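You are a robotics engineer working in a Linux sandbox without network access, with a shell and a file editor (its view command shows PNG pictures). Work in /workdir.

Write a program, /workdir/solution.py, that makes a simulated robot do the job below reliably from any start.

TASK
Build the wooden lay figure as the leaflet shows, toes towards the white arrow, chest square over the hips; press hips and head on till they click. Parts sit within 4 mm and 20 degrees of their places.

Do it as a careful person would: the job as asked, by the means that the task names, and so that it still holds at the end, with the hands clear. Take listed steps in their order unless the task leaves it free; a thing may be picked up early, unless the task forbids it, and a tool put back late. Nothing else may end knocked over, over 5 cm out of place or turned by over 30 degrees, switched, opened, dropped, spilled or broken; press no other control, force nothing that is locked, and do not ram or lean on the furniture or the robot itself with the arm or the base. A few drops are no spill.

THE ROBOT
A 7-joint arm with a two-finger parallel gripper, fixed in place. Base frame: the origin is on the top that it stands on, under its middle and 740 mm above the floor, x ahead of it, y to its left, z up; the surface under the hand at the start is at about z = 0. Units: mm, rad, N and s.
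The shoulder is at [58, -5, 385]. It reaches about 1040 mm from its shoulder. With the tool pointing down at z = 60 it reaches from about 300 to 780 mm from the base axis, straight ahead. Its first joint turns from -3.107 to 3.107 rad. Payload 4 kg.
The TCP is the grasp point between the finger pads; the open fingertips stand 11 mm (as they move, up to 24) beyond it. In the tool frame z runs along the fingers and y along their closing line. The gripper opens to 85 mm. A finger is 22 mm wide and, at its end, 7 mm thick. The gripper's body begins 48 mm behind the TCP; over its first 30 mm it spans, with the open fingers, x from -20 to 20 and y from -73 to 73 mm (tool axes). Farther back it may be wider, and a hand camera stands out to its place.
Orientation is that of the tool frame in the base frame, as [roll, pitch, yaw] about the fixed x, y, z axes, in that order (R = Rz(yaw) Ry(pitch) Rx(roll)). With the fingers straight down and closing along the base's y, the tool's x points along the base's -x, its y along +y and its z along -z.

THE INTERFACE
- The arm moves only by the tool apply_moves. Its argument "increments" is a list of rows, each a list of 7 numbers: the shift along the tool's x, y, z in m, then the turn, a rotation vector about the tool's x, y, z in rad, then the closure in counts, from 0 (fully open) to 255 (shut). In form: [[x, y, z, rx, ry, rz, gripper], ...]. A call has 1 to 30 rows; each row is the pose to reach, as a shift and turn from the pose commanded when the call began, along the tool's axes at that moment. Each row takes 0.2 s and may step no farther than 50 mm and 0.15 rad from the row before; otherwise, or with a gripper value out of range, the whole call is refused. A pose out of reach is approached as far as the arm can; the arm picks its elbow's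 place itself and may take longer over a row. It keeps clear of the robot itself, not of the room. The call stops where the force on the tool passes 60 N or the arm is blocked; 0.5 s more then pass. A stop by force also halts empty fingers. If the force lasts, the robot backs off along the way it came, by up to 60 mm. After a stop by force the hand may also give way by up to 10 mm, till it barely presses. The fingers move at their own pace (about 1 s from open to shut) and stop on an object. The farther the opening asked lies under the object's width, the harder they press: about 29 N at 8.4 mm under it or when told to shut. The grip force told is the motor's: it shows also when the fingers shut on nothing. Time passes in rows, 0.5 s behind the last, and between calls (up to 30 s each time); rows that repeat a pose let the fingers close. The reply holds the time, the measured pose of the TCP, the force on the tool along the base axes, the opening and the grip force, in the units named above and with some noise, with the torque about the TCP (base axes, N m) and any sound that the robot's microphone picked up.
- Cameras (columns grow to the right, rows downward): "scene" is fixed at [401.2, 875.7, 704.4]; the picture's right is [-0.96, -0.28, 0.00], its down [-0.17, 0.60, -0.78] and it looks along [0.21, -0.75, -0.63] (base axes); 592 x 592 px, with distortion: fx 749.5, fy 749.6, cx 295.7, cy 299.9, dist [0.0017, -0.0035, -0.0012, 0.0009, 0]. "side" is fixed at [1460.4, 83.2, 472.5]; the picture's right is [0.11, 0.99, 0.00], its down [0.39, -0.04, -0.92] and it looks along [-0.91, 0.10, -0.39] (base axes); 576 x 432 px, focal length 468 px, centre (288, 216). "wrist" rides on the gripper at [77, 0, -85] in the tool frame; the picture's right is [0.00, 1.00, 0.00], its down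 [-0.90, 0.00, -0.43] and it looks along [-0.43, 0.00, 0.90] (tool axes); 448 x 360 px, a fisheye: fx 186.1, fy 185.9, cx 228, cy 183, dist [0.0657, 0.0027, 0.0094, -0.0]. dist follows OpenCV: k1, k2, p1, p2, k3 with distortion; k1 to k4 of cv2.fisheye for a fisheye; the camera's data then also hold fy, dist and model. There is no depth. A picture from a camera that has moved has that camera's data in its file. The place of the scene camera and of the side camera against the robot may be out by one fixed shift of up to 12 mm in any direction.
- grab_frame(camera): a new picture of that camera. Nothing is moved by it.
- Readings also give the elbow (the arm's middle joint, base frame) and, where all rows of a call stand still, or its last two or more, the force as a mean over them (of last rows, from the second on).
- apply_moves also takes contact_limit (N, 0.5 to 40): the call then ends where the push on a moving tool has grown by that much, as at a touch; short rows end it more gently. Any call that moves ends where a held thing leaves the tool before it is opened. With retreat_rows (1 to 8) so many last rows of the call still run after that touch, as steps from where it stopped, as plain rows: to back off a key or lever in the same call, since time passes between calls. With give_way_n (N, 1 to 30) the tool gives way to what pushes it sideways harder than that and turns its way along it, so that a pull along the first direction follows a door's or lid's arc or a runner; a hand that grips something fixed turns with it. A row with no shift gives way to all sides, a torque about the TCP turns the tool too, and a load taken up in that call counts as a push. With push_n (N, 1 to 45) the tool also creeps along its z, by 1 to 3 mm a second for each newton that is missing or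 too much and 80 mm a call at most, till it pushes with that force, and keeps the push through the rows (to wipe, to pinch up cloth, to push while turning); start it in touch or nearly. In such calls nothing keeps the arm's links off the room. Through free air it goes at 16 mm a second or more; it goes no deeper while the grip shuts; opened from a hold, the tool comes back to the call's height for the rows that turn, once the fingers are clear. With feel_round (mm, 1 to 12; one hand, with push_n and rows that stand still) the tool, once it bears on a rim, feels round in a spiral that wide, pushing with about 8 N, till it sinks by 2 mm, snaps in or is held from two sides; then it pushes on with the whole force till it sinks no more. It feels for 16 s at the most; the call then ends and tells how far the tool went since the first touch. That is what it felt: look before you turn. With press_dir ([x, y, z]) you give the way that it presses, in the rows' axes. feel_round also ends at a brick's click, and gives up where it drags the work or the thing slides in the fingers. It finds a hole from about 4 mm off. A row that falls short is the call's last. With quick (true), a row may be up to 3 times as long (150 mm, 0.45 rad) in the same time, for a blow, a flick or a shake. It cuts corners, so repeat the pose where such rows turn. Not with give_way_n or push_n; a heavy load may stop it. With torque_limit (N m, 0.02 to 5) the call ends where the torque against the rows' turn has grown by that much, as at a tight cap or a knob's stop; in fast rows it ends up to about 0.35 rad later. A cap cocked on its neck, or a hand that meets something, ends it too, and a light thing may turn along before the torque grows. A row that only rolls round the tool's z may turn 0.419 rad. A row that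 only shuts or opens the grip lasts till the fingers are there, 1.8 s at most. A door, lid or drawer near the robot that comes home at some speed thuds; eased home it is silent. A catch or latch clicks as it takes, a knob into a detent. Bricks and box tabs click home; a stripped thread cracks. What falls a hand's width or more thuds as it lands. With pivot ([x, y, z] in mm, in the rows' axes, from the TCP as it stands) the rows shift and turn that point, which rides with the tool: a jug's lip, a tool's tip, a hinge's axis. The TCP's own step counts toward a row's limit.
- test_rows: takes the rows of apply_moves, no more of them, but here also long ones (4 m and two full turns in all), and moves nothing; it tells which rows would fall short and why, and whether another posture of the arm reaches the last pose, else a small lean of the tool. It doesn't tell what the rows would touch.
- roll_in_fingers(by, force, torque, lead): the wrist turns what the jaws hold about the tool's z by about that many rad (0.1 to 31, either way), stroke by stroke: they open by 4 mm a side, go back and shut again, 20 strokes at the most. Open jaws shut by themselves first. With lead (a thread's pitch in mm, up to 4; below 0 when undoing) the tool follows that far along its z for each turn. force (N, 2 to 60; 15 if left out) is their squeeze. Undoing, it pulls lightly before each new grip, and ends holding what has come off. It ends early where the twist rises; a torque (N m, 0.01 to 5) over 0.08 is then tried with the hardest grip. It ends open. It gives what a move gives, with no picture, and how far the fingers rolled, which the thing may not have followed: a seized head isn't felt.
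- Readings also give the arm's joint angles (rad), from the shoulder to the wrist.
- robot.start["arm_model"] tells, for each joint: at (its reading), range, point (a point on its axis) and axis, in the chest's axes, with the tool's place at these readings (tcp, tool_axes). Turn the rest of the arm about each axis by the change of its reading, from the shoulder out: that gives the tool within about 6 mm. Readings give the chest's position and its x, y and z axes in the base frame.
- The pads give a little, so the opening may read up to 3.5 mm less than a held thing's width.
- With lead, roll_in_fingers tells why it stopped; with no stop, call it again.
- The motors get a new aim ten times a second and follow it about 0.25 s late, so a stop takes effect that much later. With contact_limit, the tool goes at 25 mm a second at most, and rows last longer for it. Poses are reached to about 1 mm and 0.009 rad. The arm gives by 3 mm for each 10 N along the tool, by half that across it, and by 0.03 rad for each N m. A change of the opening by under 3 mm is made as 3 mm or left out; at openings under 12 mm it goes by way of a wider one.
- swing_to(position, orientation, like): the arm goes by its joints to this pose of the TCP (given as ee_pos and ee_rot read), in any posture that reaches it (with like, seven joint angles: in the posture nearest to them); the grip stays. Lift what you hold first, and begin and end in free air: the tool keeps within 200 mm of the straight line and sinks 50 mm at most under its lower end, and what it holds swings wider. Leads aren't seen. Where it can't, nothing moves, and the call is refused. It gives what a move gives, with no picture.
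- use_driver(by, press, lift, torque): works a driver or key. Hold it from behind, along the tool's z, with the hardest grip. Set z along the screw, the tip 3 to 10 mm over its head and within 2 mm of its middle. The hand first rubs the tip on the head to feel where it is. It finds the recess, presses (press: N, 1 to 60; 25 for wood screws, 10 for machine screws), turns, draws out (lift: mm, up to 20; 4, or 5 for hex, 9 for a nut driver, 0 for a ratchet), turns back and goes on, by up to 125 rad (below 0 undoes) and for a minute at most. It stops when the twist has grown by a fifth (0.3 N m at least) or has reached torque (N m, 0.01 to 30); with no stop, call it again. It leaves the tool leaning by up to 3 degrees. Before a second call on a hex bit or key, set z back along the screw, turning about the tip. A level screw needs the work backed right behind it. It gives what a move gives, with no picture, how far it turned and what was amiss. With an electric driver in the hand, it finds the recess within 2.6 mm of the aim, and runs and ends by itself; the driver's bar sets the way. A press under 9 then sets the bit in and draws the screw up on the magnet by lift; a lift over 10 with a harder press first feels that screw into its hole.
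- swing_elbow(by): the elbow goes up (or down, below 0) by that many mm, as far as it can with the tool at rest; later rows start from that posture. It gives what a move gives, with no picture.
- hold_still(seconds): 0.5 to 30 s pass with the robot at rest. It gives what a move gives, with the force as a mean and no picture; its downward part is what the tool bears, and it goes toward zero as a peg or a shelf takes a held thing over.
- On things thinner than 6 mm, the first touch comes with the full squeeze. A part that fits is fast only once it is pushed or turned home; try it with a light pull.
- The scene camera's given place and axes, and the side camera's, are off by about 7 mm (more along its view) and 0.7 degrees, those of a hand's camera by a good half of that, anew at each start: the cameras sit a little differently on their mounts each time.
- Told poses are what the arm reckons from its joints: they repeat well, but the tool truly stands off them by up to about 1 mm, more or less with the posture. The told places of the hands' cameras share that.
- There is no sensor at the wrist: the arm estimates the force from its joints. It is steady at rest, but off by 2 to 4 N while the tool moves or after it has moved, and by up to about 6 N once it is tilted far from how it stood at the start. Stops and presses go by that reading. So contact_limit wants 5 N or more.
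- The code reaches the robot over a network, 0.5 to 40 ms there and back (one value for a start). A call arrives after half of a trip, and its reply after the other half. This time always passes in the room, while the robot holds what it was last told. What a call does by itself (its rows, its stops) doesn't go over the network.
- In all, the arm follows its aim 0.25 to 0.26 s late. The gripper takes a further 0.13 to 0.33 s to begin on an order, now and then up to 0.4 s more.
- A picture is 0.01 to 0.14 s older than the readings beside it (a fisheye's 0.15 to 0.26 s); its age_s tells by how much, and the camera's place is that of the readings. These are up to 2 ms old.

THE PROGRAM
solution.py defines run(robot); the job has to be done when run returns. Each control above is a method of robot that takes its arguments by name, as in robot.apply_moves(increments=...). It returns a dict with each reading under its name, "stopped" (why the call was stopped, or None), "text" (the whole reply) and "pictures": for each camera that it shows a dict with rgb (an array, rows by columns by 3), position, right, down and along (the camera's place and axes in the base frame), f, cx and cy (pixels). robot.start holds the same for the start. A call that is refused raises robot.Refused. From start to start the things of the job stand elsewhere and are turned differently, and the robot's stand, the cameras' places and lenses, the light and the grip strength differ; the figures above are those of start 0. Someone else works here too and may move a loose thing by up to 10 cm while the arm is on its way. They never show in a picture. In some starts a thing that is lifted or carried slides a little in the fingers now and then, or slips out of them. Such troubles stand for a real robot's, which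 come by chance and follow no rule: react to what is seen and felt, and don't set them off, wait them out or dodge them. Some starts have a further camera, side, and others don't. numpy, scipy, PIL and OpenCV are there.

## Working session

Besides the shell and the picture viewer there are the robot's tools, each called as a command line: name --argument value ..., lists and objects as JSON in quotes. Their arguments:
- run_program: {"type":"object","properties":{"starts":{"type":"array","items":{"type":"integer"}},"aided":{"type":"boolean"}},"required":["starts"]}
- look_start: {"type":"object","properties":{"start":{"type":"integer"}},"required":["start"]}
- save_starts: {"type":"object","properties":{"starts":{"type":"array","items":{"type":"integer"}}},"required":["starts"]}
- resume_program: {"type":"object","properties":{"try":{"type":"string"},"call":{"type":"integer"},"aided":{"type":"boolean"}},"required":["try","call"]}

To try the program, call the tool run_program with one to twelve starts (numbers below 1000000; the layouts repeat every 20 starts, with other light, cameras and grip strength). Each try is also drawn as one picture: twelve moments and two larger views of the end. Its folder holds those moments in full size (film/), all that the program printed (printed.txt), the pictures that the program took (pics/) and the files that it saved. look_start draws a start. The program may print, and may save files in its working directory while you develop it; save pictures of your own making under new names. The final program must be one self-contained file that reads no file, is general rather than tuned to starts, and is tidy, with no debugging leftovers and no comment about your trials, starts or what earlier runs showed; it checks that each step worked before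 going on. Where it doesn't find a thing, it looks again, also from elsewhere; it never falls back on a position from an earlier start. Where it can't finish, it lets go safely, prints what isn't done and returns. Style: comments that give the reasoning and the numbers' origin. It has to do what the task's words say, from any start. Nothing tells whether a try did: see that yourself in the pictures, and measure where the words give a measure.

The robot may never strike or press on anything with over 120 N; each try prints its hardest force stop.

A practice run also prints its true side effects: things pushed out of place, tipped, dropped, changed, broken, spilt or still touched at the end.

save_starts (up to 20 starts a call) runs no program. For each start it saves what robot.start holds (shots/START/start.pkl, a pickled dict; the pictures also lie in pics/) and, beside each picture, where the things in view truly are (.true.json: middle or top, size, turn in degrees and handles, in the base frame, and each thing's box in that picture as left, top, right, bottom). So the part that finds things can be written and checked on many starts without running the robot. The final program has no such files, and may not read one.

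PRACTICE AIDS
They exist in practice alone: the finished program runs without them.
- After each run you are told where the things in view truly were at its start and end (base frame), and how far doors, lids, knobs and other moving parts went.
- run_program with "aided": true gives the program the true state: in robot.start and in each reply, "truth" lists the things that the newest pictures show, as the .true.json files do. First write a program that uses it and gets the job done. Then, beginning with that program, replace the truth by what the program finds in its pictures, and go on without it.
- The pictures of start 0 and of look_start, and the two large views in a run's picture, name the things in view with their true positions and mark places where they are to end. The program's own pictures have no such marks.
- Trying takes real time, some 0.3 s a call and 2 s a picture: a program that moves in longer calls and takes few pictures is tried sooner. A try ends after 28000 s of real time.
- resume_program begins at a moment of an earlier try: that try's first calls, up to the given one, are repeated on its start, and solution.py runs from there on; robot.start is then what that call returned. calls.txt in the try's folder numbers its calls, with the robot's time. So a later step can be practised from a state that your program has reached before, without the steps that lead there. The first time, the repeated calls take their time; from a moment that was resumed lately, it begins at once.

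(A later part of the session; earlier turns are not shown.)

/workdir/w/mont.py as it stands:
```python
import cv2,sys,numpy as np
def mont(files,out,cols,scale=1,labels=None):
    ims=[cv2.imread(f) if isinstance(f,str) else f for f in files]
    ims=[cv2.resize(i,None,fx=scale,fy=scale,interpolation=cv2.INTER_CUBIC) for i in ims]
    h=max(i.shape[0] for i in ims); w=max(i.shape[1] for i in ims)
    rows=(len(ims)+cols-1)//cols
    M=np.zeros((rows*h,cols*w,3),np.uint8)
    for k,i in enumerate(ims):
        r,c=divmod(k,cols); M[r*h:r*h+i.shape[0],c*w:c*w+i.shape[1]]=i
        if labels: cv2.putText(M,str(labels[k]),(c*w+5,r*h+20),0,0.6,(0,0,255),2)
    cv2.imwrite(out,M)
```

```bash
cd /workdir; cat src/l_figure*
```

```text
# --------------------------------------------------------------------------
# The figure
# --------------------------------------------------------------------------

PLAY = 0.5  # mm that a part can shift on its rod


class Seat(Place):
    """A place in the figure, given in the frame of the body whose rod or hole makes it.

    twist is how far a part may be turned in it: by as much as moves the far side of what it
    carries by 2 mm, half of what the task allows.
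    """

    def __init__(self, figure, kind, carrier, local, depth, drop, twist=np.pi):
        self.figure, self.kind, self.carrier, self.local = figure, kind, carrier, local
        self.depth, self.drop, self.twist = depth, drop, twist
        # An arm's limb hangs beside the chest, so a swing must end with all of it above the chest.
        self.hover = max(depth + HOVER, 15 - SHAPES[kind].hull[:, 2].min())
        self.part, self.mended = None, 0
        self.clicks, self.clicked = kind in ("hips", "head"), False
        self.aside, self.high, self.turned = np.zeros(2), 0.0, 0.0  # how the part sits here

    @property
    def pose(self):
        return self.figure.body(self.carrier).pose @ self.local

    @property
    def poses(self):
        return self.pose @ np.array(alike(self.kind))

    def sitting(self, high, turned):
        """The pose of a part that sits this high and this far turned. An arm's weight tips it by its pin's play."""
        tipped = turn(Y * 0.035, -11 * Z) if self.kind == "arm" else np.eye(4)
        return self.pose @ shift([*self.aside, high]) @ turn(Z * turned) @ tipped

    def record(self, pose, high):
        """Keep what can be true of a fitted pose: the part can only turn on its rod, and shift by its play."""
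        off = inv(self.pose) @ nearest_alike(self.kind, pose, self.pose)
        aside = apply(off, mouth(self.kind) / 2)[:2]
        self.aside, self.high = aside / max(1, np.linalg.norm(aside) / PLAY), high
        self.turned = 0.0 if self.kind == "hips" else rotvec(off)[2]

    def sits_well(self):
        """A round part has nothing to catch on: if it is a little high, the next one bears it down."""
        down = self.high < (4 if self.kind in ROUND else 2.5) or not self.figure.may_hang(self)
        return down and abs(self.turned) < self.twist and self.clicked == self.clicks

    def stuck(self):
        """Whether the part has to come off: two pushes have not brought it down, or a foot may meet the other leg
        on its way back."""
        spun = self.kind == "shin" and abs(self.turned) > np.pi / 4
        return self.figure.may_hang(self) and (spun or self.mended > 1 and self.high > 2.5)


class Figure:
    """The stand, and the seats in the order of the leaflet with what sits in them."""

    def __init__(self, stand):
        self.stand = stand
        legs = [X * x for x in (-LEG_X, LEG_X)]
        # Heights add up the parts' lengths; a depth is what then is left of the rod (or the pin's length).
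        self.seats = [Seat(self, *row) for row in (
            *[("shin", "stand", shift(leg + DISC_TOP * Z), 125, 4, 0.18) for leg in legs],
            *[("thigh", "stand", shift(leg + 87 * Z), 63, 4) for leg in legs],
            ("hips", "stand", shift(143 * Z), 7, 0),
            ("ball", "hips", shift(28 * Z), 74, 8),
            ("chest", "hips", shift(44 * Z), 58, 4, 0.06),
            *[("arm", "chest", turn(Z * yaw) @ shift([SHOULDER_X, 0, 50]), 22, 12, 0.13) for yaw in (0, np.pi)],
            ("head", "hips", shift(94 * Z), 8, 0))]
        self.chest = next(seat for seat in self.seats if seat.kind == "chest")

    @property
    def filled(self):
        return [seat for seat in self.seats if seat.part]

    @property
    def bodies(self):
        return [self.stand] + [seat.part for seat in self.filled]

    def body(self, kind):
        return next(body for body in self.bodies if body.kind == kind)

    def vacant(self, kind):
        """The empty seats for a kind of part whose rod or hole is there."""
        kinds = [body.kind for body in self.bodies]
        return [seat for seat in self.seats if seat.kind == kind and not seat.part and seat.carrier in kinds]

    def arrange(self):
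        """Put each seated part where its seat has it; the arms go with the chest."""
        for seat in self.filled:
            seat.part.pose = seat.sitting(seat.high, seat.turned)

    def located(self, bodies, views, others):
        """The stand's pose where these bodies of the figure are fitted to the pictures as one, or None."""
        group = Group(bodies)
        before, best = group.pose, (0.5, None)
        for reaches, doubt in (((4, 3, 2, 2), (1.5, 0.01)), ((12, 8, 5, 3, 2, 2), (8, 0.1))):
            match = fit([group], views, others, reaches, doubt, upright)[0]
            note(" follow", len(bodies), len(views), match, group.seen, *gap6(before, group.pose))
            if group.seen < 60:  # too little of it shows to tell
                best = (1.0, before)
            elif match > best[0]:
                best = (match + 0.05, group.pose)
            group.pose = before
            if best[0] > 0.85:
                break
        return best[1]

    def follow(self, views, others):
        """Fit the figure as a whole to the pictures, since the stand is loose; tells whether it was found."""
        whole = lower = self.located(self.bodies, views, others)
        # The chest turns freely and takes the arms along, so they have no say in how the stand is turned.
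        below = [body for body in self.bodies if body.kind not in ("chest", "arm")]
        if len(below) < len(self.bodies):
            lower = self.located(below, views, others)
        if whole is None and lower is None:
            return False
        place, forward = (lower if whole is None else whole)[:3, 3], self.stand.pose[:3, 1]
        # The parts' play on their rods can pass for a turn of 1.5 degrees; only the arrow tells it better.
        if lower is not None and angle(lower[:3, 1], forward) > 0.026:
            forward = lower[:3, 1]
        alone = Body("stand", axes(forward, Z, place))
        fit([alone], views, [other for other in others if other is not self.stand], (3, 2, 2), (1.0, 0.02), upright)
        Group(self.bodies).pose = axes(alone.pose[:3, 1], Z, place)
        return True

    def may_hang(self, seat):
        """Whether a part could sit too high. It can't once it, or a part over it on the rods, has clicked."""
        return seat.kind == "arm" or not any(other.clicked for other in self.seats[self.seats.index(seat):])

    def examine(self, seat, views, others, highest=0.0):
        """Fit the part in a seat, where it may have turned or hung up as high as highest; gives the best fit."""
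        riders = [other.part for other in self.filled if other.carrier == seat.kind == "chest"]
        others = [other for other in others if other is not seat.part and other not in riders]

        def tried(high, turned):
            part = Body(seat.kind, seat.sitting(high, turned))
            arms = [Body(arm.kind, part.pose @ inv(seat.part.pose) @ arm.pose) for arm in riders]
            part.match = fit([part], views, others + arms, (4, 3, 2, 2), (0.6, 0.1), threaded(part.pose))[0]
            # What shows counts for or against a pose; hanging up or spinning round is rare, so needs the clearer case.
            rare = 0.06 * (high > 0) + 0.1 * (abs(turned - seat.turned) > np.pi / 2)
            part.high, part.worth = high, (part.match - 0.5 - rare) * np.sqrt(min(part.seen, 100))
            return part

        ways = [tried(high, seat.turned) for high in {0.0, seat.high * self.may_hang(seat)}]
        if self.may_hang(seat) and (highest > 2.5 or max(way.match for way in ways) < 0.8):
            ways += [tried(high, seat.turned) for high in np.arange(3, max(highest, min(seat.depth, 24)) + 1, 3)]
        best = max(ways, key=lambda way: way.worth)
        if seat.twist < np.pi:
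            # A fit finds a turn from 0.1 rad off. A wrong turn can match 85%, so the nearer ones are always tried.
            far = 0.4 if best.match > 0.85 else 1.2
            if seat.kind == "shin" and self.may_hang(seat):
                far = np.pi  # one that has slipped down its rod may point anywhere
            ways += [tried(high, turned) for high in {0.0, best.high} for turned in span(-far, far, 0.2)]
        best = max(ways, key=lambda way: way.worth)
        if best.match > 0.6 and best.seen > 30:
            seat.record(best.pose, best.high)
            self.arrange()
        note("  exam", seat.kind, len(views), len(ways), best.match, best.seen, seat.aside, seat.high, np.degrees(seat.turned))
        return best


def threaded(pose):
    """A hold for fit: the part keeps this pose's lean and height, which pictures from above tell badly."""
    def hold(body):
        lean = np.column_stack([np.eye(6)[3:5], np.cross(body.pose[:3, 2], pose[:3, 2])[:2]]) / 0.01
        return np.vstack([lean, np.append(np.eye(6)[2], pose[2, 3] - body.pose[2, 3]) / 0.3])
    return hold
```

```bash
cd /workdir; cat src/m_job* | head -420
```

```text
# --------------------------------------------------------------------------
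# Knowing where things are
# --------------------------------------------------------------------------

# Shifts of the tool (its own axes) from which a second and a third picture may be taken.
GLANCES = grid([-30, 0, 30], [-55, -30, 0, 30, 55], [0, -30, -60])


class Watch:
    """Keeps track of the stand and the parts: those in the figure, the loose ones and the missing ones."""

    def __init__(self, driver):
        self.driver, self.room, self.survey = driver, driver.room, Survey(driver)
        self.figure, self.loose, self.missing = None, [], []
        self.hints = []  # where missing parts were last seen, or seem to be
        # What has to be looked at before the work can go on.
        self.to_search = self.to_review = self.stand_lost = False

    @property
    def bodies(self):
        return self.loose + self.figure.bodies + [self.survey.holder, self.survey.leaflet]

    def begin(self):
        """The first look; parts may lie up to a hand's breadth off the board."""
        views = self.survey.first_look()
        self.figure = Figure(self.survey.stand)
        self.missing = [Body(kind, self.room.board.pose) for kind, count in PARTS.items() for _ in range(count)]
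        self.find(views, (-450, -225), (450, 225))
        self.to_search = bool(self.missing)
        self.room.clouds["cloth"] = find_cloth(views, self.room.board, self.loose)
        del self.room.clouds["unseen"]

    def sharpness(self, tool, points):
        """How well a picture with the tool at this pose would tell where the points are: a 3 x 3 weight."""
        view, load = self.driver.view.moved(tool), self.driver.load
        seen = view.shows(points, 12)
        if load:
            seen[seen] = ~Body(load.kind, tool @ load.pose).hides(view.eye, points[seen])
        rays = points[seen] - view.eye
        rays /= np.sum(rays ** 2, 1, keepdims=True)
        return np.sum(rays ** 2) * np.eye(3) - rays.T @ rays

    def stereo(self, bodies):
        """Three pictures of the bodies: from the two places near by that add most, and last from where the tool is."""
        driver, views = self.driver, []
        home, points = driver.aim @ driver.drift, self.room.points()
        margin = min(5, 0.7 * driver.clearance(home, points))
        subject = np.vstack([thin(body.cloud(), body.shape.radius / 3) for body in bodies])
        tools = [shift(Z * rise) @ home @ shift(offset) for offset in GLANCES for rise in (0, 30)]
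        options = [(tool, self.sharpness(tool, subject)) for tool in tools]
        known = self.sharpness(home, subject) + 1e-6 * np.eye(3)
        while options and len(views) < 2:
            tool, weight = options.pop(int(np.argmin([np.trace(inv(known + weight)) for _, weight in options])))
            if driver.can_glide([(driver.tool, tool), (home, tool)], points, margin):
                driver.glide(tool)
                views.append(driver.look())
                known = known + weight
        driver.glide(home)
        return views + [driver.look()]

    def add(self, part):
        self.loose.append(part)
        self.room.note(part)

    def remove(self, part):
        """Take a part off the table or out of the figure."""
        self.room.clouds.pop(part, None)
        self.loose = [other for other in self.loose if other is not part]
        for seat in self.figure.filled:
            if seat.part is part:
                seat.part, seat.clicked = None, False

    def lose(self, part):
        note("LOST", part.kind)
        self.remove(part)
        self.missing.append(part)
        self.hints, self.to_search = self.hints + [part.middle], True

    def roll_call(self, views):
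        """Check the loose parts that the pictures show from near by; those that have gone are missing."""
        for part in self.loose[:]:
            near = [view for view in views if np.linalg.norm(view.eye - part.middle) < 330]
            probe = Body(part.kind, part.pose)
            match = fit([probe], near, [body for body in self.bodies if body is not part], (3, 2, 2), (1.5, 0.05))[0]
            if probe.seen > 20 and match < 0.75: note("  roll", part.kind, len(near), match, probe.seen)
            if probe.seen > 20 and match < 0.4:
                self.lose(part)

    def follow_figure(self, views):
        """See where the figure stands and how its chest is turned; after a turn, the place is found once more."""
        chest = self.figure.chest
        for _ in range(2):
            self.stand_lost, turned = not self.figure.follow(views, self.bodies), chest.turned
            self.room.note(*self.figure.bodies)
            if self.stand_lost:
                raise Trouble("the stand is not where it was")
            if chest.part:
                self.examine(chest, views)
            if abs(chest.turned - turned) < chest.twist:
                return

    def examine(self, seat, views, highest=0.0):
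        best = self.figure.examine(seat, views, self.bodies, highest)
        self.room.note(*self.figure.bodies)
        return best

    def find(self, views, low, high):
        """Look for the missing parts in a box (low and high x and y in the board's frame)."""
        wanted = [part.kind for part in self.missing]
        found, guesses = find_parts(views, self.room, low, high, wanted, self.bodies)
        for part in found:
            note("found", part.kind, part.match, part.middle, part.pose[2, :3])
            self.missing.remove(next(other for other in self.missing if other.kind == part.kind))
            self.add(part)
        self.hints = [guess.middle for guess in guesses]

    def search(self):
        """Look for the missing parts: round where each was last seen, then over the board, then over the whole table.

        Each wide look is from new spots, and is followed by close ones at the places that were nearly convincing.
        """
        if any(np.linalg.norm(spot[:2] - self.figure.stand.pose[:2, 3]) < DISC_RADIUS for spot in self.hints):
            self.review()
        for length, back, front in (None, None, None), (350, 105, -125), (525, 200, -200):
            if self.missing and length:
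                views = self.survey.overview(length + self.driver.random.uniform(0, 60), back, front)
                self.roll_call(views)
                self.find(views, (-length - 100, front - 100), (length + 100, back + 150))
            for spot in self.hints:
                if self.missing:
                    views, local = self.survey.around(spot * [1, 1, 0]), apply(inv(self.room.board.pose), spot)[:2]
                    self.roll_call(views)
                    self.find(views, local - 150, local + 150)
        self.to_search, self.hints = False, []

    def find_stand(self):
        views = self.survey.around(self.figure.stand.pose[:3, 3])
        if not self.figure.follow(views, self.bodies):
            Group(self.figure.bodies).pose = find_stand(views, self.room.board).pose
        self.follow_figure(views)

    def review(self):
        """Look at the figure from all sides, and check every part in it."""
        figure = self.figure
        top = max(body.cloud()[:, 2].max() for body in figure.bodies)
        views = self.survey.circle(figure.stand.pose, top)
        note("REVIEW", len(views))
        for _ in range(2):  # the parts' turns and the figure's place are found by turns
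            self.follow_figure(views)
            fits = [(seat, self.examine(seat, views)) for seat in figure.filled]
        for seat, best in fits:
            # A part that has clicked, or that bears another, is there whatever the pictures say.
            sure = seat.clicked or seat.kind not in ("arm", figure.filled[-1].kind)
            if best.match < 0.45 and best.seen > 60 and not sure:
                self.lose(seat.part)
        # A part that is missed may be in its seat after all.
        for part in self.missing[:]:
            for seat in figure.vacant(part.kind):
                best = self.examine(seat, views)
                if part in self.missing and best.match > 0.75 and best.seen > 60:
                    self.missing.remove(part)
                    self.seat(part, seat)
        self.to_review = False

    def seat(self, part, seat):
        seat.part = part
        self.figure.arrange()
        self.room.note(*self.figure.bodies)


# --------------------------------------------------------------------------
# The job
# --------------------------------------------------------------------------

# By how much the fingers may swivel a part: up to 30 degrees, first in coarse steps and then in between.
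SKEWS = [0.0] + [side * skew for skew in (0.13, 0.26, 0.52, 0.065, 0.195, 0.39) for side in (1, -1)]
THOROUGH = 3000  # grasps to try on a part in the figure, where its neighbours rule out most of the easy ones


class Hunch:
    """Where the way in may be: chances over the misses along x and y (mm) and, for two holes, in twist.

    Along x, the way the camera looks, errors are half as large again as along y, where the fingers
    centre the part. A twist counts by how far it shifts a leg's hole.
    """

    def __init__(self, two_holes):
        self.misses = grid(span(-5, 5, 0.4), span(-4, 4, 0.4), span(-1.2, 1.2, 0.4) if two_holes else [0])
        self.chance = (1 + np.sum((self.misses / [1.8, 1.2, 0.6]) ** 2, 1)) ** -2.0
        self.catch = 0.8 if two_holes else 1.0  # mm that the chamfers make up for
        self.neighbours = cKDTree(self.misses).query_ball_point(self.misses, 0.7 * self.catch)

    def likeliest(self):
        return self.misses[np.argmax([self.chance[near].sum() for near in self.neighbours])]

    def rule_out(self, miss):
        self.chance *= 1 - 0.9 * np.exp(-(np.linalg.norm(self.misses - miss, axis=1) / self.catch) ** 4)


class Job:
    """Does, step by step, whatever the state of things says is next."""

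    def __init__(self, robot):
        self.driver = Driver(robot)
        self.room, self.watch = self.driver.room, Watch(self.driver)
        # The held part: its pose in the tool frame and the fingers' opening when it was last sure.
        self.held = self.first_hold = self.grip_width = None
        self.fumbles = 0  # how often it could not be set down from this grasp
        self.steps = 0  # how many have been done since a part was last seated
        self.unrest = 0.0  # grows by 0.1 with each setback in those steps

    @property
    def figure(self):
        return self.watch.figure

    @property
    def in_hand(self):
        return self.driver.load.pose

    def work(self):
        """Go on till all is done, or till one part has taken 40 steps; it needs one or two, and five after a slip."""
        for _ in range(150):
            step = self.next_step()
            if not step or self.steps > 40:
                return
            self.steps += 1
            self.attempt(step)

    def attempt(self, step):
        """Do a step. Whatever goes wrong in it, the state of things says what is next, and the hand ends empty."""
        try:
            step()
        except Exception as trouble:
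            print(f"Setback: {trouble}.")
            note("TROUBLE", trouble, "" if isinstance(trouble, Trouble) else traceback.format_exc())
            self.unrest += 0.1

    def finish(self):
        """Set down what is still held, take the hand away, and tell how things stand."""
        self.fumbles = 3
        for step in (self.put_down, self.put_down, self.put_down_here):
            if self.held:
                self.attempt(step)
        if self.figure:
            self.attempt(self.withdraw)
            undone = [f"{seat.kind} {'not home' if seat.part else 'not put on'}"
                      for seat in self.figure.seats if not (seat.part and seat.sits_well())]
        else:
            undone = ["nothing is built, as the stand was not found"]
        print("Not done: " + "; ".join(undone) + "." if undone else "The figure is built.")

    def withdraw(self):
        """Bring the hand well above all that is on the table, on the robot's side of the figure."""
        stand = self.figure.stand.pose[:3, 3]
        eye = 0.7 * stand + 520 * Z
        if not self.driver.go_to_any([(angle(T[:3, 2], -Z), T) for _, T in camera_poses(eye, stand)]):
            self.driver.nudge(100 * Z, contact_limit=8)

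    def next_step(self):
        """The step to do next, or None where all is done that can be."""
        watch = self.watch
        if not self.figure:
            return watch.begin
        if watch.stand_lost:
            return watch.find_stand
        if self.held:
            return self.put_down
        if watch.to_search:
            return watch.search
        if watch.to_review:
            return watch.review
        for seat in self.figure.filled:
            if not seat.sits_well() and seat.mended < 4:
                return functools.partial(self.mend, seat)
        for seat in self.figure.seats:
            if not seat.part:
                return functools.partial(self.bring, seat.kind)
        return None

    # ---- Choosing ----

    def planner(self, part, places, without=()):
        return Planner(self.driver, part, places, min(self.unrest, 0.8), without)

    def cover(self, part):
        """The loose parts that lie on top of this one."""
        own = part.cloud()
        below = cKDTree(own[:, :2])

        def covers(points):
            distance, nearest = below.query(points[:, :2], distance_upper_bound=2.0)
            over = np.isfinite(distance)
            return over.sum() > 5 and points[over, 2].mean() > own[nearest[over], 2].mean() + 3
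        return [other for other in self.watch.loose if other is not part and covers(other.cloud())]

    def plan_for(self, parts, seats, without=()):
        """The best way found to bring one of the parts to one of the seats, or its first leg; or None."""
        # A lying part suits fewer seats than a standing one, so it has the first choice.
        for standing in (False, True):
            planners = [self.planner(part, seats, without) for part in parts
                        if (part.pose[2, 2] > 0.7) == standing and not self.cover(part)]
            best = cheapest(planner.direct(planner.part.pose, patience=THOROUGH // 3) for planner in planners)
            # A second grasp costs about as much as one tight spot does.
            if not best or best.cost > 1.5:
                budget = best.cost - 1 if best else np.inf
                best = cheapest(planner.detour(budget=budget) for planner in planners) or best
            if best:
                return best
        return None

    def choose(self, kind):
        """The next move towards filling a seat of this kind."""
        vacant = self.figure.vacant(kind)
        parts = [part for part in self.watch.loose if part.kind == kind]
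        plan = self.plan_for(parts, vacant)
        # An arm's upper face decides from which side the hand hangs it on a shoulder, and that side
        # may be shut. Then the arm that hangs on the other shoulder moves over.
        for seat in self.figure.filled:
            if not plan and seat.kind == kind == "arm" and self.plan_for(parts, [seat], [seat.part]):
                plan = self.planner(seat.part, vacant).direct(seat.part.pose, seat.hover, patience=THOROUGH)
        if plan:
            return plan
        # Failing that, the part is brought into the open; the less the fingers have to swivel it, the better.
        self.unrest += 0.2
        for skew in SKEWS:
            for part in parts:
                plan = self.bring_out(part, skew) or self.make_room(part, skew)
                if plan:
                    return plan
        # Perhaps it does not lie as was thought: it is searched for anew. The shirts are soft and only
        # roughly outlined, so each time they are given 12 mm less room round it.
        for part in parts:
            self.room.trim("cloth", part, min(40 * self.unrest, 60))
            self.watch.lose(part)
        self.watch.to_search, self.room.mishaps = True, []
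        self.steps += 4  # a whole search is about that much work
        raise Trouble(f"there is no way to take the {kind}" if parts else f"the {kind} is nowhere to be seen")

    def bring_out(self, part, skew, without=()):
        """A plan that sets the part down at a roomy spot: properly if that can be, else tilted as it lies now."""
        if all(other in without for other in self.cover(part)):
            for rests, drop in ((safe_rests(part.kind), 0), ([grounded(part.kind, part.pose)], 4)):
                spots = parking(self.room, part, rests)
                if len(spots):
                    plan = self.planner(part, [Place(spots, drop=drop)], without).direct(part.pose, skew=skew)
                    if plan:
                        return plan
        return None

    def make_room(self, part, skew):
        """A plan that takes away the loose part which covers this one, or is most in the hand's way to it."""
        crowd = [other for other in self.watch.loose
                 if other is not part and np.linalg.norm(other.middle - part.middle) < 200]
        then = crowd and self.bring_out(part, skew, crowd)
        if not then:
            return None
        hand = part.pose @ then.pick.reach, swept(then.pick.opening)
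        other = min(self.cover(part) or crowd, key=lambda other: self.room.gap(*hand, other.cloud(), 100))
        return next(filter(None, (self.bring_out(other, skew) for skew in SKEWS)), None)

    # ---- Taking ----

    def go(self, posture):
        """Swing the arm to a posture by a clear way."""
        self.driver.get_clear()
        route = self.driver.route(posture, detours=300)
        if route is None:
            self.driver.nudge(20 * Z, contact_limit=8)  # so that the next try starts from elsewhere
            raise Trouble("there is no clear way for the arm")
        self.driver.swing(route)

    def bring(self, kind):
        """Move one part: into its seat, or to where it can be taken for that."""
        self.carry_out(self.choose(kind))

    def carry_out(self, plan):
        note("PLAN", plan.part.kind, type(plan.put.place).__name__, desc(plan))
        self.approach(plan)
        self.take(plan)
        self.deliver(plan.put)

    def approach(self, plan):
        """Come to BACK_OFF behind the grasp, and see from there just where the part is."""
        driver, watch, part, before = self.driver, self.watch, plan.part, plan.part.pose
        seat = next((seat for seat in self.figure.filled if seat.part is part), None)
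        driver.get_clear()
        driver.grip(plan.pick.opening)
        if not seat:
            # Someone may have moved things, so the hand looks before it goes down among them.
            back = part.pose @ plan.pick.reach @ shift(-BACK_OFF * Z)
            above = driver.track(plan.pick.posture, [shift(Z * height) @ back for height in (40, 80)])
            route = above is not None and driver.route(above[-1])
            if route:
                driver.swing(route)
                watch.roll_call([driver.look()])
        if watch.to_search:
            raise Trouble("something has been moved")
        self.go(plan.pick.posture)
        views = watch.stereo([part])
        if seat:
            watch.follow_figure(views)
            watch.examine(seat, views)
        else:
            best_fit(part, views, [body for body in watch.bodies if body is not part])
            note("take", part.kind, len(views), part.match, *gap6(before, part.pose))
            self.room.note(part)
            if part.match < 0.6:
                watch.lose(part)
            watch.roll_call(views)
        if (watch.to_search or pose_gap(part.kind, before, part.pose) > 8
                or not self.planner(part, [plan.put.place]).holds_good(plan)):
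            tidy(part)
            raise Trouble(f"the {part.kind} does not lie as was thought")

    def take(self, plan):
        """Grasp the part and lift it."""
        driver, part, pick = self.driver, plan.part, plan.pick
        tool = part.pose @ pick.reach
        back = tool @ shift(-BACK_OFF * Z)
        driver.glide(back)
```

```bash
cd /workdir; sed -n 420,680p src/m_job.py
```

```text
        driver.glide(back)
        driver.glide(tool, contact_limit=8)
        note(" at", driver.reading["stopped"], *gap6(tool, driver.tool))
        arrived = np.linalg.norm(driver.tool[:3, 3] - tool[:3, 3]) < 3
        if arrived:
            driver.grip(pick.width - SQUEEZE)
            driver.rest()
        note(" width", driver.width, pick.width, driver.reading["gripper_force"], *gap6(tool, driver.tool))
        if not arrived or abs(driver.width - pick.width) > 4:
            driver.grip(pick.opening)
            driver.glide(back)
            self.room.mishaps.append(tool)
            raise Trouble(f"the fingers did not get hold of the {part.kind}")
        self.held, self.grip_width, self.fumbles = part, driver.width, 0
        # The hand settles while the fingers shut, and the part stays where it lies.
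        self.first_hold = inv(driver.tool) @ tool @ inv(pick.grasp)
        driver.load = Body(part.kind, self.first_hold)
        if plan.lift:
            self.watch.remove(part)
            driver.nudge(Z * plan.lift, step=10, contact_limit=15)
            self.check_hold(driver.look())

    def check_grip(self):
        """Empty fingers shut to the opening that was asked, and hardly press."""
        driver, part = self.driver, self.held
        part.pose = driver.tool @ self.in_hand
        if driver.width < self.grip_width - 5 and driver.reading["gripper_force"] < 5:
            self.held = driver.load = None
            self.watch.lose(part)
            raise Trouble(f"the {part.kind} slipped out of the fingers")

    def check_hold(self, view):
        """See how the part sits in the fingers now.

        One picture tells distance and lean badly, so the pose at the grasp stays the starting
        point, till the picture plainly shows that the part has slid.
        """
        self.check_grip()
        seen, now = view.carried[0], self.in_hand
        seen.pose = view.tool @ self.first_hold
        match = fit([seen], [view], (), (4, 3, 2, 2), (1.0, 0.025))[0]
        if match > 0.6 and seen.seen > 20:
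            now = inv(view.tool) @ seen.pose
        if match < 0.8:
            seen.pose = view.tool @ self.first_hold
            slid = fit([seen], [view], (), (10, 7, 5, 3, 2, 2), (3.0, 0.1))[0]
            if slid > max(0.7, match + 0.15) and seen.seen > 20:
                now, match = inv(view.tool) @ seen.pose, slid
                self.first_hold = now = nearest_alike(seen.kind, now, self.in_hand)
        now = nearest_alike(seen.kind, now, self.in_hand)
        note(" hold", match, seen.seen, apply(now, mouth(seen.kind)) - apply(self.in_hand, mouth(seen.kind)),
             np.degrees(rotvec(now @ inv(self.in_hand))), self.driver.width)
        self.driver.load.pose, seen.pose = now, view.tool @ now

    # ---- Setting down ----

    def put_down(self):
        """Find a place for the held part as it now sits in the fingers: its seat if that can be, else the board."""
        part = self.held
        self.check_hold(self.driver.look())
        self.fumbles += 1
        due = next((seat.kind for seat in self.figure.seats if not seat.part), None)
        vacant = self.figure.vacant(due) if due == part.kind and self.fumbles < 3 else []
        put = vacant and self.planner(part, vacant).put(inv(self.in_hand), self.grip_width)
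        # At worst it is set down just as it is held, and falls over.
        for rests in ([rest @ spin for rest in safe_rests(part.kind) for spin in spins(part.kind)],
                      [grounded(part.kind, part.pose)]):
            spots = [] if put else parking(self.room, part, rests)
            if len(spots):
                put = self.planner(part, [Place(spots, drop=12)]).put(inv(self.in_hand), self.grip_width)
        if not put:
            raise Trouble(f"there is no place for the {part.kind}")
        note("PUT", part.kind, type(put.place).__name__, put.cost)
        self.deliver(put)

    def put_down_here(self):
        """The last resort: lower the held part till it touches, and let go."""
        driver = self.driver
        lowest = apply(driver.tool @ self.in_hand, self.held.shape.hull)[:, 2].min()
        driver.nudge(-Z * lowest, step=15, contact_limit=6)
        self.let_go()

    def deliver(self, put):
        self.go(put.posture)
        if isinstance(put.place, Seat):
            self.insert(put.place, put)
        else:
            self.park(put.place.poses[put.index], put.drop)

    def park(self, pose, drop):
        """Set the held part down on the board."""
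        driver, part = self.driver, self.held
        view = driver.look()
        self.check_hold(view)
        self.watch.roll_call([view])
        driver.glide(shift(Z * drop) @ pose @ inv(self.in_hand), contact_limit=5)
        note(" parked", driver.reading["stopped"], *gap6(pose @ inv(self.in_hand), driver.tool))
        self.let_go()
        part.pose = pose
        self.watch.add(tidy(part))

    def insert(self, seat, put):
        """Bring the hovering part into its seat. Misses shift the stand and turn the chest, so it is aimed anew."""
        driver, hunch = self.driver, Hunch(seat.kind == "hips")
        for _ in range(5):
            tool = self.take_aim(seat, put.index)
            felt = self.feel_in(seat, tool, hunch)
            if felt is not None:
                self.lower(seat, felt, put.drop)
                return
            driver.glide(shift(Z * seat.hover) @ tool, contact_limit=15)
        raise self.back_out(seat, tool, "did not find its way in")

    def take_aim(self, seat, index):
        """Measure the hovering part and the figure together; gives the tool's pose with the part in its seat."""
        driver, watch, views = self.driver, self.watch, []

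        def aim(new):
            views.extend(new)
            self.check_hold(views[-1])
            watch.follow_figure(views)
            return seat.poses[index] @ inv(self.in_hand)

        tool = aim(watch.stereo(self.figure.bodies))
        # A last look from just over the way in sees the part and the figure with the same errors.
        if driver.glide(shift(Z * (seat.depth + 10)) @ tool, contact_limit=8):
            driver.glide(shift(Z * seat.hover) @ tool)
            raise Trouble(f"the {seat.kind} met something on its way down")
        return aim([driver.look()])

    def feel_in(self, seat, tool, hunch):
        """Start the held part on its rod or in its hole; gives the tool's pose for the seat as it was felt, or None.

        Where the part bears on the rim, it is lifted and tried at the next likeliest spot: sliding
        it there would drag the loose stand along.
        """
        driver, rims = self.driver, []
        driver.clicked = False
        across = axes(tool[:3, 1], Z)[:3, :2]
        # A catch begins 3.5 mm down the way in. Other parts have to go in by more than they could give in the fingers.
        needed = 3.5 if seat.clicks else 6.5

        def sunk():
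            return tool[2, 3] + seat.depth - driver.tool[2, 3]

        def descend():
            driver.glide(shift(Z * (seat.depth - needed - 1.5)) @ tried, step=1.0, contact_limit=5)
            self.check_grip()

        # Each miss on a shoulder may drag its hole along by 0.5 mm, half of what the chamfer makes up for.
        for _ in range(2 if seat.carrier == "chest" else 6):
            x, y, twist = hunch.likeliest()
            tried = shift(across @ [x, y]) @ turn(Z * twist / LEG_X, seat.pose[:3, 3]) @ tool
            driver.glide(shift(Z * (seat.depth + 3)) @ tried, step=15)
            descend()
            note(" probe", np.array([x, y, twist]), driver.reading["stopped"] is not None, driver.tool[:3, 3] - tool[:3, 3] - Z * seat.depth, driver.reading["force"])
            # The arm misses its aim by up to 1 mm, so what counts is where the part really came down.
            hunch.rule_out([*([x, y] + (driver.tool - tried)[:3, 3] @ across), twist])
            rim = min(np.median(rims), 0.2) if len(rims) > 1 else 0.2
            rims.append(sunk())
            # Well below the rim it is in the chamfer, or at the catch, and a firmer push may do it.
            # On a shoulder such a push would turn the chest, so there the pin has to be plainly in.
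            if rim + (2.5 if seat.carrier == "chest" else 0.8) < sunk() < needed:
                driver.push_down(10 if seat.clicks else 7, 4.5 - min(sunk(), 2.5))
                if seat.clicks and 2.5 < sunk() < needed:
                    driver.push_down(16)
                elif not seat.clicks and sunk() > rims[-1] + 1.5:
                    descend()
                    if sunk() < needed:
                        raise self.back_out(seat, tool, "gave way in the fingers")
            if driver.clicked or sunk() > needed:
                return shift((driver.tool - tried)[:3, 3] * [1, 1, 0]) @ tried
            driver.nudge(Z * (sunk() + 3.5))
        return None

    def back_out(self, seat, tool, why):
        """Lift the held part off its seat, and give the Trouble.

        The part will be parked, as a new grasp may do better, and the figure is checked for what is in the way.
        """
        self.watch.remove(self.held)
        self.driver.nudge(Z * (tool[2, 3] + seat.hover - self.driver.tool[2, 3]), step=10, contact_limit=15)
        self.fumbles += 2
        self.watch.to_review = True
        return Trouble(f"the {seat.kind} {why}")

    def lower(self, seat, tool, drop):
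        """Bring the part down to its seat, press it home if it is one that clicks, let go and look at it."""
        driver, watch, part = self.driver, self.watch, self.held
        if seat.clicks:
            if not driver.clicked:
                driver.push_down(24)  # the pads begin to slide at about 28 N
            note(" pressed", driver.clicked, driver.tool[:3, 3] - tool[:3, 3], driver.reading["force"])
            # Without a click it may as well be beside its rod, and would fall if it were let go.
            if not driver.clicked:
                raise self.back_out(seat, tool, "did not click")
            seat.clicked = True
        elif driver.tool[2, 3] > tool[2, 3] + drop + 2:
            driver.glide(shift(Z * (drop + 0.5)) @ tool, step=5, contact_limit=10)
            note(" down", driver.reading["stopped"], driver.tool[:3, 3] - tool[:3, 3], driver.reading["force"], extra(driver.reading))
            self.check_grip()
        high = 0 if seat.clicked else driver.tool[2, 3] - tool[2, 3]
        self.let_go()
        seat.aside, seat.high, seat.turned = np.zeros(2), 0.0, 0.0
        watch.seat(part, seat)
        watch.to_review = True
        views = watch.stereo([part])
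        watch.follow_figure(views)
        best = watch.examine(seat, views, high)
        note(" seated", seat.kind, len(views), best.match, best.seen)
        # Where these pictures leave a doubt, and whenever the figure is complete, it is looked at from all sides.
        watch.to_review = best.match < 0.7 or best.seen < 30 or all(seat.part for seat in self.figure.seats)
        self.steps, self.unrest = 0, 0.0

    def let_go(self):
        """Open the fingers a little, and back off along them."""
        driver = self.driver
        driver.grip(self.grip_width + LET_GO)
        self.held = driver.load = None
        driver.glide(driver.aim @ driver.drift @ shift(-BACK_OFF * Z), step=10)

    # ---- Mending ----

    def mend(self, seat):
        """Set a seated part right: where it sits if that will do, else by taking the figure down to it."""
        note("MEND", seat.kind, seat.high, np.degrees(seat.turned), seat.clicked, seat.stuck())
        top = seat if seat.kind == "arm" else self.figure.filled[-1]
        spots = parking(self.room, top.part, safe_rests(top.kind)) if seat.stuck() else []
        plan = len(spots) and self.planner(top.part, [Place(spots)]).direct(top.part.pose, top.hover, patience=THOROUGH)
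        seat.mended += top is seat or not plan
        if plan:
            self.carry_out(plan)
        else:
            self.set_right(seat)

    def set_right(self, seat):
        """Take a seated part again, turn it right and push it down."""
        driver, part = self.driver, seat.part
        plan = self.planner(part, [Place([seat.sitting(0, 0)], hover=0)]).direct(part.pose, 0, patience=THOROUGH)
        if not plan:
            raise Trouble(f"there is no way to take the {seat.kind} again")
        note("PLAN", desc(plan))
        self.approach(plan)
        if not seat.sits_well():
            self.take(plan)
            tool = seat.sitting(0, 0) @ inv(self.in_hand)
            driver.glide(shift(Z * (driver.tool[2, 3] - tool[2, 3])) @ tool)
            driver.clicked = False
            self.lower(seat, tool, 0)


def cheapest(plans):
    return min((plan for plan in plans if plan), key=lambda plan: plan.cost, default=None)


def run(robot):
    job = Job(robot)
    job.work()
    job.finish()
```

```bash
cd /workdir; cat w/lg.py; cat w/sm.py; cat w/ed.py; ls runs | tail -12; ls runs/044_start199 | head -30; grep -n -E "INJECT|LOST|REVIEW|exam chest|TROUBLE|Not done" runs/044_start199/printed.txt | tail -60 | cut -c1-200
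```

```text
import sys
exec(open('/workdir/w/core.py').read()); exec(open('/workdir/w/dev_hook.py').read())
from mont import mont
def draw(b,w,others=(),size=130,s=3,at=None):
    bs=b if isinstance(b,list) else [b]
    c=w.project(bs[0].middle if at is None else at); o=np.round(c)-size//2
    im=cv2.warpAffine(w.rgb[...,::-1].copy(),np.float32([[s,0,-o[0]*s],[0,s,-o[1]*s]]),(int(size*s),int(size*s)),flags=cv2.INTER_CUBIC)
    for b in bs:
      for u in (w.project(b.outline(w,others)[0])-o)*s: cv2.circle(im,tuple(np.round(u*8).astype(int)),5,(255,0,0),-1,cv2.LINE_AA,3)
    return im
class Lazy(dict):
    def __getitem__(s,n):
        v=dict.__getitem__(s,n)
        if isinstance(v,Frozen): v=v.thaw(); s[n]=v
        return v
def L(run):
    D=undump(f'/workdir/runs/{run}/log.pkl'); D['V']=Lazy({(v.d['n'] if isinstance(v,Frozen) else v.n):v for v in D['views']}); D['R']={x[0]:x[3] for x in D['log']}; return D
def CK(run,n):
    import glob,re
    c=max(c for c in (int(re.findall(r'ck(\d+)',f)[0]) for f in glob.glob(f'/workdir/runs/{run}/ck*.pkl')) if c<=n)
    return undump(f'/workdir/runs/{run}/ck{c}.pkl')
def show(log,a,b):
    for n,name,k,r in log:
        if a<=n<=b and name!='grab_frame':
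            inc=k.get('increments'); kk={x:y for x,y in k.items() if x not in('increments','like','orientation')}
            print(n,name[:5],(len(inc),(np.array(inc[-1][:6])*1000).round(1)) if inc else '',kk,r.get('clock'),r.get('ee_pos'),r.get('ee_rot'),r.get('force'),r.get('gripper_width'),extra(r)[:300])
def fix(j):
    f=j.figure; f.chest=next(s for s in f.seats if s.kind=='chest')
    for m in j.driver.mountings.values():
        if not hasattr(m,'place'): m.place,m.count=MOUNT,0
    return j
import sys,re,glob,os
# compact story of a run: plans, probes, presses, troubles
for run in sorted(os.path.basename(d) for a in sys.argv[1:] for d in glob.glob('/workdir/runs/'+a+'*')):
    out=[];pr=0;push=None
    for l in open(f'/workdir/runs/{run}/notes.txt'):
        w=l.split()
        if len(w)<2: continue
        k=w[1]
        if k=='probe': pr+=1; continue
        if k=='push': push=w[4]; continue
        if pr>1: out.append('p%d'%pr)
        pr=0
        if k=='PLAN': out.append('| %s %s%s %s'%(w[0],w[2][:5] if w[3] in('Seat','Place') else '','>B' if w[3]=='Place' else '',w[-3]))
        elif k=='pressed': out.append('%s@%s'%('click' if w[2]=='True' else 'NOCLICK',push))
        elif k=='seated' and float(w[4])<.85: out.append('ok%s'%w[4])
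        elif k in('INJECT','TROUBLE','LOST','MEND','REVIEW','END','DROP','PUT'): out.append('[%s %s]'%(w[0],' '.join(w[1+(k=='TROUBLE'):])[:60]))
        elif k=='found' and int(w[0])>80: out.append('found '+w[2])
    p=open(f'/workdir/runs/{run}/printed.txt').read()
    print(run,' '.join(out),p[-600:] if 'Traceback' in p else '')
def sub(f,a,b,n=1):
    f='/workdir/src/'+f
    s=open(f).read(); assert s.count(a)==n,(f,a,s.count(a)); open(f,'w').write(s.replace(a,b))
def cut(f,a,b,new):
    f='/workdir/src/'+f
    s=open(f).read(); assert s.count(a)==1,(f,a,s.count(a)); i=s.index(a); j=s.index(b,i+1) if b else len(s); open(f,'w').write(s[:i]+new+s[j:])
041_start164
042_start164
042_start176
043_start181
043_start182
043_start196
044_start184
044_start185
044_start186
044_start187
044_start188
044_start199
calls.txt
ck1104.pkl
ck115.pkl
ck1219.pkl
ck1335.pkl
ck167.pkl
ck198.pkl
ck200.pkl
ck219.pkl
ck269.pkl
ck300.pkl
ck328.pkl
ck330.pkl
ck347.pkl
ck404.pkl
ck456.pkl
ck485.pkl
ck487.pkl
ck63.pkl
ck641.pkl
ck757.pkl
ck873.pkl
ck988.pkl
film
film.png
log.pkl
notes.txt
pics
printed.txt
solution.py
15:Not done: chest not put on; arm not put on; arm not put on; head not put on.
```

```bash
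cd /workdir; awk '$1>=440 && $1<=700' runs/044_start199/notes.txt | cut -c1-190 | head -90
```

```text
442  hold 1.0 46.0 [-0.01  0.01 -0.  ] [-0.01  0.1  -0.  ] 26.8
442  follow 6 4 0.92 620.0 [-0.02  0.01  0.11] [-0.04  0.02  0.08]
444  probe [-0.2  0.   0. ] False [ 0.38 -0.05 -8.16] [2.5, -1.4, 1.4]
445  down None [ 0.2  -0.1   4.34] [1.9, -1.0, -0.1] 
456  follow 7 3 0.95 605.0 [ 0.16 -0.18  0.16] [-0.02  0.01  0.06]
456   exam ball 3 9 0.98 107.0 [-0.02  0.08] 0.0 0.0
456  seated ball 3 0.98 107.0
456 PLAN chest Seat c0.0(0.0 0.0) L0,0 d0 o47-35
473 take chest 3 0.99 [ 0.57 -0.64 -0.03] [-0.13 -0.62 -0.17]
475  at None [-0.28 -0.2  -0.64] [0.25 0.1  0.26]
477  width 34.4 34.6 39.1 [-0.28 -0.2  -0.14] [0.25 0.1  0.26]
480  hold 0.95 88.0 [ 0.23 -0.13 -0.86] [ 0.82 -0.1  -0.21] 34.4
482 INJECT drop chest [  1.  19. 312.]
485 TROUBLE injected 
487 LOST chest
487 TROUBLE the chest slipped out of the fingers 
511 REVIEW 6
511  follow 7 6 0.8 2153.0 [-0.16  0.04 -0.55] [-0.    0.05  0.16]
511  follow 7 6 0.8 2152.0 [-0.16  0.03 -0.54] [-0.    0.05  0.24]
511   exam shin 6 6 0.91 277.0 [-0.49  0.11] 0.0 2.47
511   exam shin 6 6 0.92 268.0 [0.5  0.01] 0.0 0.27
511   exam thigh 6 1 0.77 181.0 [-0.5  -0.03] 0.0 0.0
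511   exam thigh 6 1 0.79 167.0 [ 0.47 -0.17] 0.0 -0.0
511   exam hips 6 1 0.87 288.0 [ 0.06 -0.01] 0.0 0.0
511   exam ball 6 9 0.5 284.0 [-0.02  0.08] 0.0 0.0
511  follow 7 6 0.82 2157.0 [-0.01 -0.11 -0.07] [-0.01  0.03  0.09]
511   exam shin 6 6 0.91 275.0 [-0.49  0.09] 0.0 2.51
511   exam shin 6 6 0.92 270.0 [ 0.5  -0.01] 0.0 -0.85
511   exam thigh 6 1 0.78 178.0 [-0.48 -0.14] 0.0 0.0
511   exam thigh 6 1 0.8 167.0 [ 0.44 -0.23] 0.0 -0.0
511   exam hips 6 1 0.86 289.0 [ 0.14 -0.08] 0.0 0.0
511   exam ball 6 9 0.5 285.0 [-0.02  0.08] 0.0 0.0
511   exam chest 6 22 0.53 460.0 [0. 0.] 0.0 0.0
641 TROUBLE the chest is nowhere to be seen 
```

```bash
cd /workdir; cat src/k_survey.py; cat w/exp7.py
```

```text
# --------------------------------------------------------------------------
# Looking the table over
# --------------------------------------------------------------------------

def camera_poses(eye, target, rolls=12, dips=(0.0, 0.25, 0.5)):
    """Tool poses that put the wrist camera at eye and show target, clear of the fingers.

    A dip shows the target that far above the picture's middle. Gives (dip, pose) pairs.
    """
    straight = axes(X if abs(unit(target - eye)[0]) < 0.9 else Y, target - eye, eye)
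    return [(dip, straight @ turn(Z * roll) @ turn(-X * dip) @ inv(MOUNT))
            for roll in np.arange(rolls) * 2 * np.pi / rolls for dip in dips]


class Survey:
    """Looks the table over: the board, the stand, what is in the way, and the camera's own mounting."""

    def __init__(self, driver):
        self.driver, self.room = driver, driver.room
        self.views = []  # the wrist camera's pictures of the first look
        self.scene = self.board = None
        self.holder, self.pins = Body("holder", np.eye(4)), Body("pins", np.eye(4))
        self.stand, self.leaflet = Body("stand", np.eye(4)), Body("leaflet", np.eye(4))

    def views_from(self, spots):
        """Pictures for (eye, target) pairs, each from as near to its eye as the arm gets.

        A pair may have a third entry: the direction in which the camera should stand off the hand.
        """
        views = []
        for eye, target, *side in spots:
            for nearer in (0, 50, 110):
                moved = eye + nearer * (0.3 * Z - unit(eye * [1, 1, 0]))
                choices = [(0.5 * abs(dip - 0.3) + 0.3 * angle(T[:3, 2], -Z)
                            + sum(1.5 * angle(T[:3, 0], way) for way in side), T)
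                           for dip, T in camera_poses(moved, target)]
                if self.driver.go_to_any(choices):
                    views.append(self.driver.look())
                    break
        return views

    def find_board(self):
        """Find the board and the stand from high up: first roughly, then from right above."""
        driver, room, wrist = self.driver, self.room, self.driver.mountings["wrist"]
        # Till the leaflet is found, nothing below its height of 265 mm counts as free.
        room.clouds["unseen"] = grid(span(150, 1000, 15), span(-900, 900, 15), [268])
        driver.glide(shift(Z * max(0, 335 - driver.tool[2, 3])) @ driver.tool)
        again, self.views, wrist.error = bool(self.views), [driver.look()], np.eye(4)
        if again:
            ways = map(heading, np.array([-0.6, 0, 0.6]) + driver.random.uniform(-0.3, 0.3))
            self.views += self.views_from((450 * way + 480 * Z, 560 * way) for way in ways)
        self.scene = driver.look("scene")
        board = find_board([self.scene, *self.views])
        self.views += self.views_from(apply(board.pose, [[x, 0, 430], [x / 2, 0, 0]]) for x in (-130, 130))
        board = find_board([self.scene, *self.views])
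        fit([board], self.views, reaches=(8, 6, 4, 3), hold=standing, mounting=wrist)
        orient_board(self.views, board)
        self.board, self.stand.pose = board, find_stand(self.views[-2:], board).pose
        self.settle((4, 3, 2))
        room.board, room.stand = self.board, self.stand
        self.find_leaflet()
        # Till the parts and the cloth are found, nothing below their height counts as free.
        room.clouds["unseen"] = apply(board.pose, grid(span(-650, 650, 15), span(-250, 350, 15), [115]))
        self.note_fixtures()

    def settle(self, reaches):
        """Fit stand, board and the wrist camera's mounting to all pictures. A wrong place matches under 40%."""
        wrist = self.driver.mountings["wrist"]
        matches = fit([self.stand, self.board], self.views, (), reaches, hold=standing, mounting=wrist)
        note("settle", matches)
        if matches.min() < 0.6:
            raise Trouble("the board and the stand were not made out")

    def find_leaflet(self):
        """Where the leaflet is not made out for sure, all the strip behind the board is kept out of."""
        self.leaflet.pose = find_leaflet([self.scene, *self.views], self.board).pose
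        self.room.clouds["strip"] = apply(self.board.pose, box_points([-400, 150, 0], [400, 380, 265], 12))
        if fit([self.leaflet], self.views, reaches=(8, 6, 4, 4, 3, 2, 2), hold=standing)[0] > 0.3:
            del self.room.clouds["strip"]

    def note_fixtures(self):
        self.holder.pose = self.pins.pose = self.board.pose
        self.room.note(self.holder, self.pins, self.stand, self.leaflet)
        rim = box_points([*-BOARD_HALF, BOARD_TOP], [*BOARD_HALF, BOARD_TOP], 3)
        self.room.clouds["rim"] = apply(self.board.pose, rim[np.isclose(np.abs(rim[:, :2]), BOARD_HALF).any(1)])

    def calibrate(self):
        """See the stand from four sides, the hand rolled and tilted differently each time."""
        middle = apply(self.stand.pose, 60 * Z)
        sides = [self.stand.pose[:3, :3] @ heading(np.pi / 4 + k * np.pi / 2) for k in range(4)]
        self.views += self.views_from((middle + 120 * side + 180 * Z, middle, side) for side in sides)
        self.settle((6, 4, 3, 2, 2))
        # Only the arrow tells the stand's front from its back, and it shows best in these pictures.
        turned = [Body("stand", self.stand.pose @ turn(Z * yaw)) for yaw in (0, np.pi)]
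        self.stand.pose = turned[fit(turned, self.views, reaches=(2,), hold=standing).argmax()].pose

    def around(self, spot):
        """Pictures of a spot and 150 mm round it, from four sides."""
        return self.views_from((spot * [1, 1, 0] + 90 * heading(k * np.pi / 2) + 250 * Z, spot) for k in range(4))

    def circle(self, stand, top):
        """Pictures of a figure of this height: from four sides above its top, and from two before its feet."""
        spots = [(k * np.pi / 2 + np.pi / 4, top + 50, top - 70) for k in range(4)]
        spots += [(yaw - np.pi / 2, 170, 60) for yaw in (-0.7, 0.7) if top > 180]
        return self.views_from(apply(stand, [160 * heading(yaw) + Z * eye, Z * target]) for yaw, eye, target in spots)

    def overview(self, length=350, back=105, front=-125):
        """Pictures from 285 mm up, in two rows along the board, by default to 30 mm past its ends."""
        spots = [(x, y) for y, way in ((back, -1), (front, 1)) for x in way * span(-length, length, 175)]
        return self.views_from(apply(self.board.pose, [[x, y, 285], [0.85 * x, 0.6 * y, 0]]) for x, y in spots)

    def first_look(self):
        """Find the board and what stands on and behind it; gives the pictures in which to look for the parts."""
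        self.find_board()
        far = len(self.views)
        self.calibrate()
        self.views += self.overview()
        self.settle((3, 2, 2))
        self.find_leaflet()
        self.note_fixtures()
        return self.views[far:]



# fault injection: drops on the way
import random
RND=None; COUNT=[0]
_sw=Driver.swing_to
def swing_to(d,posture):
    global RND
    _sw(d,posture)
    if RND is None: RND=random.Random(int(abs(d.robot.start['pictures']['scene']['position'][0])*1000))
    if d.load and d.reading['gripper_force']>5 and COUNT[0]<5 and RND.random()<0.09:
        COUNT[0]+=1; w=d.closure; b=Body(d.load.kind,d.tool@d.load.pose)
        note('INJECT drop',b.kind,np.round(apply(inv(d.room.board.pose),b.middle)))
        d.grip(d.width+10); d.closure=w; d.move(np.zeros((1,6))); d.rest()
        raise Trouble('injected')
Driver.swing_to=swing_to

RESUME=None
CAP=1900
_next=Job.next_step
def next_step(s):
    if Rec.me.n>CAP: note('END cap'); return None
    step=_next(s)
    if not step: note('END')
    elif s.figure: s.watch.survey.views=[]; dump(s,'ck%d.pkl'%Rec.me.n)
    return step
Job.next_step=next_step
def run(robot):
    t=time.time()
    if RESUME:
        robot=Rec(robot,RESUME[1]); job=undump('/workdir/runs/%s/ck%d.pkl'%RESUME); job.driver.reading=robot.start
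    else:
        robot=Rec(robot); job=Job(robot)
    try:
        try: job.work()
        finally: job.finish()
    except Exception: traceback.print_exc()
    finally:
        dump(dict(job=job,log=robot.log,views=ALLVIEWS),'log.pkl'); print(round(time.time()-t),round(robot.t))
```

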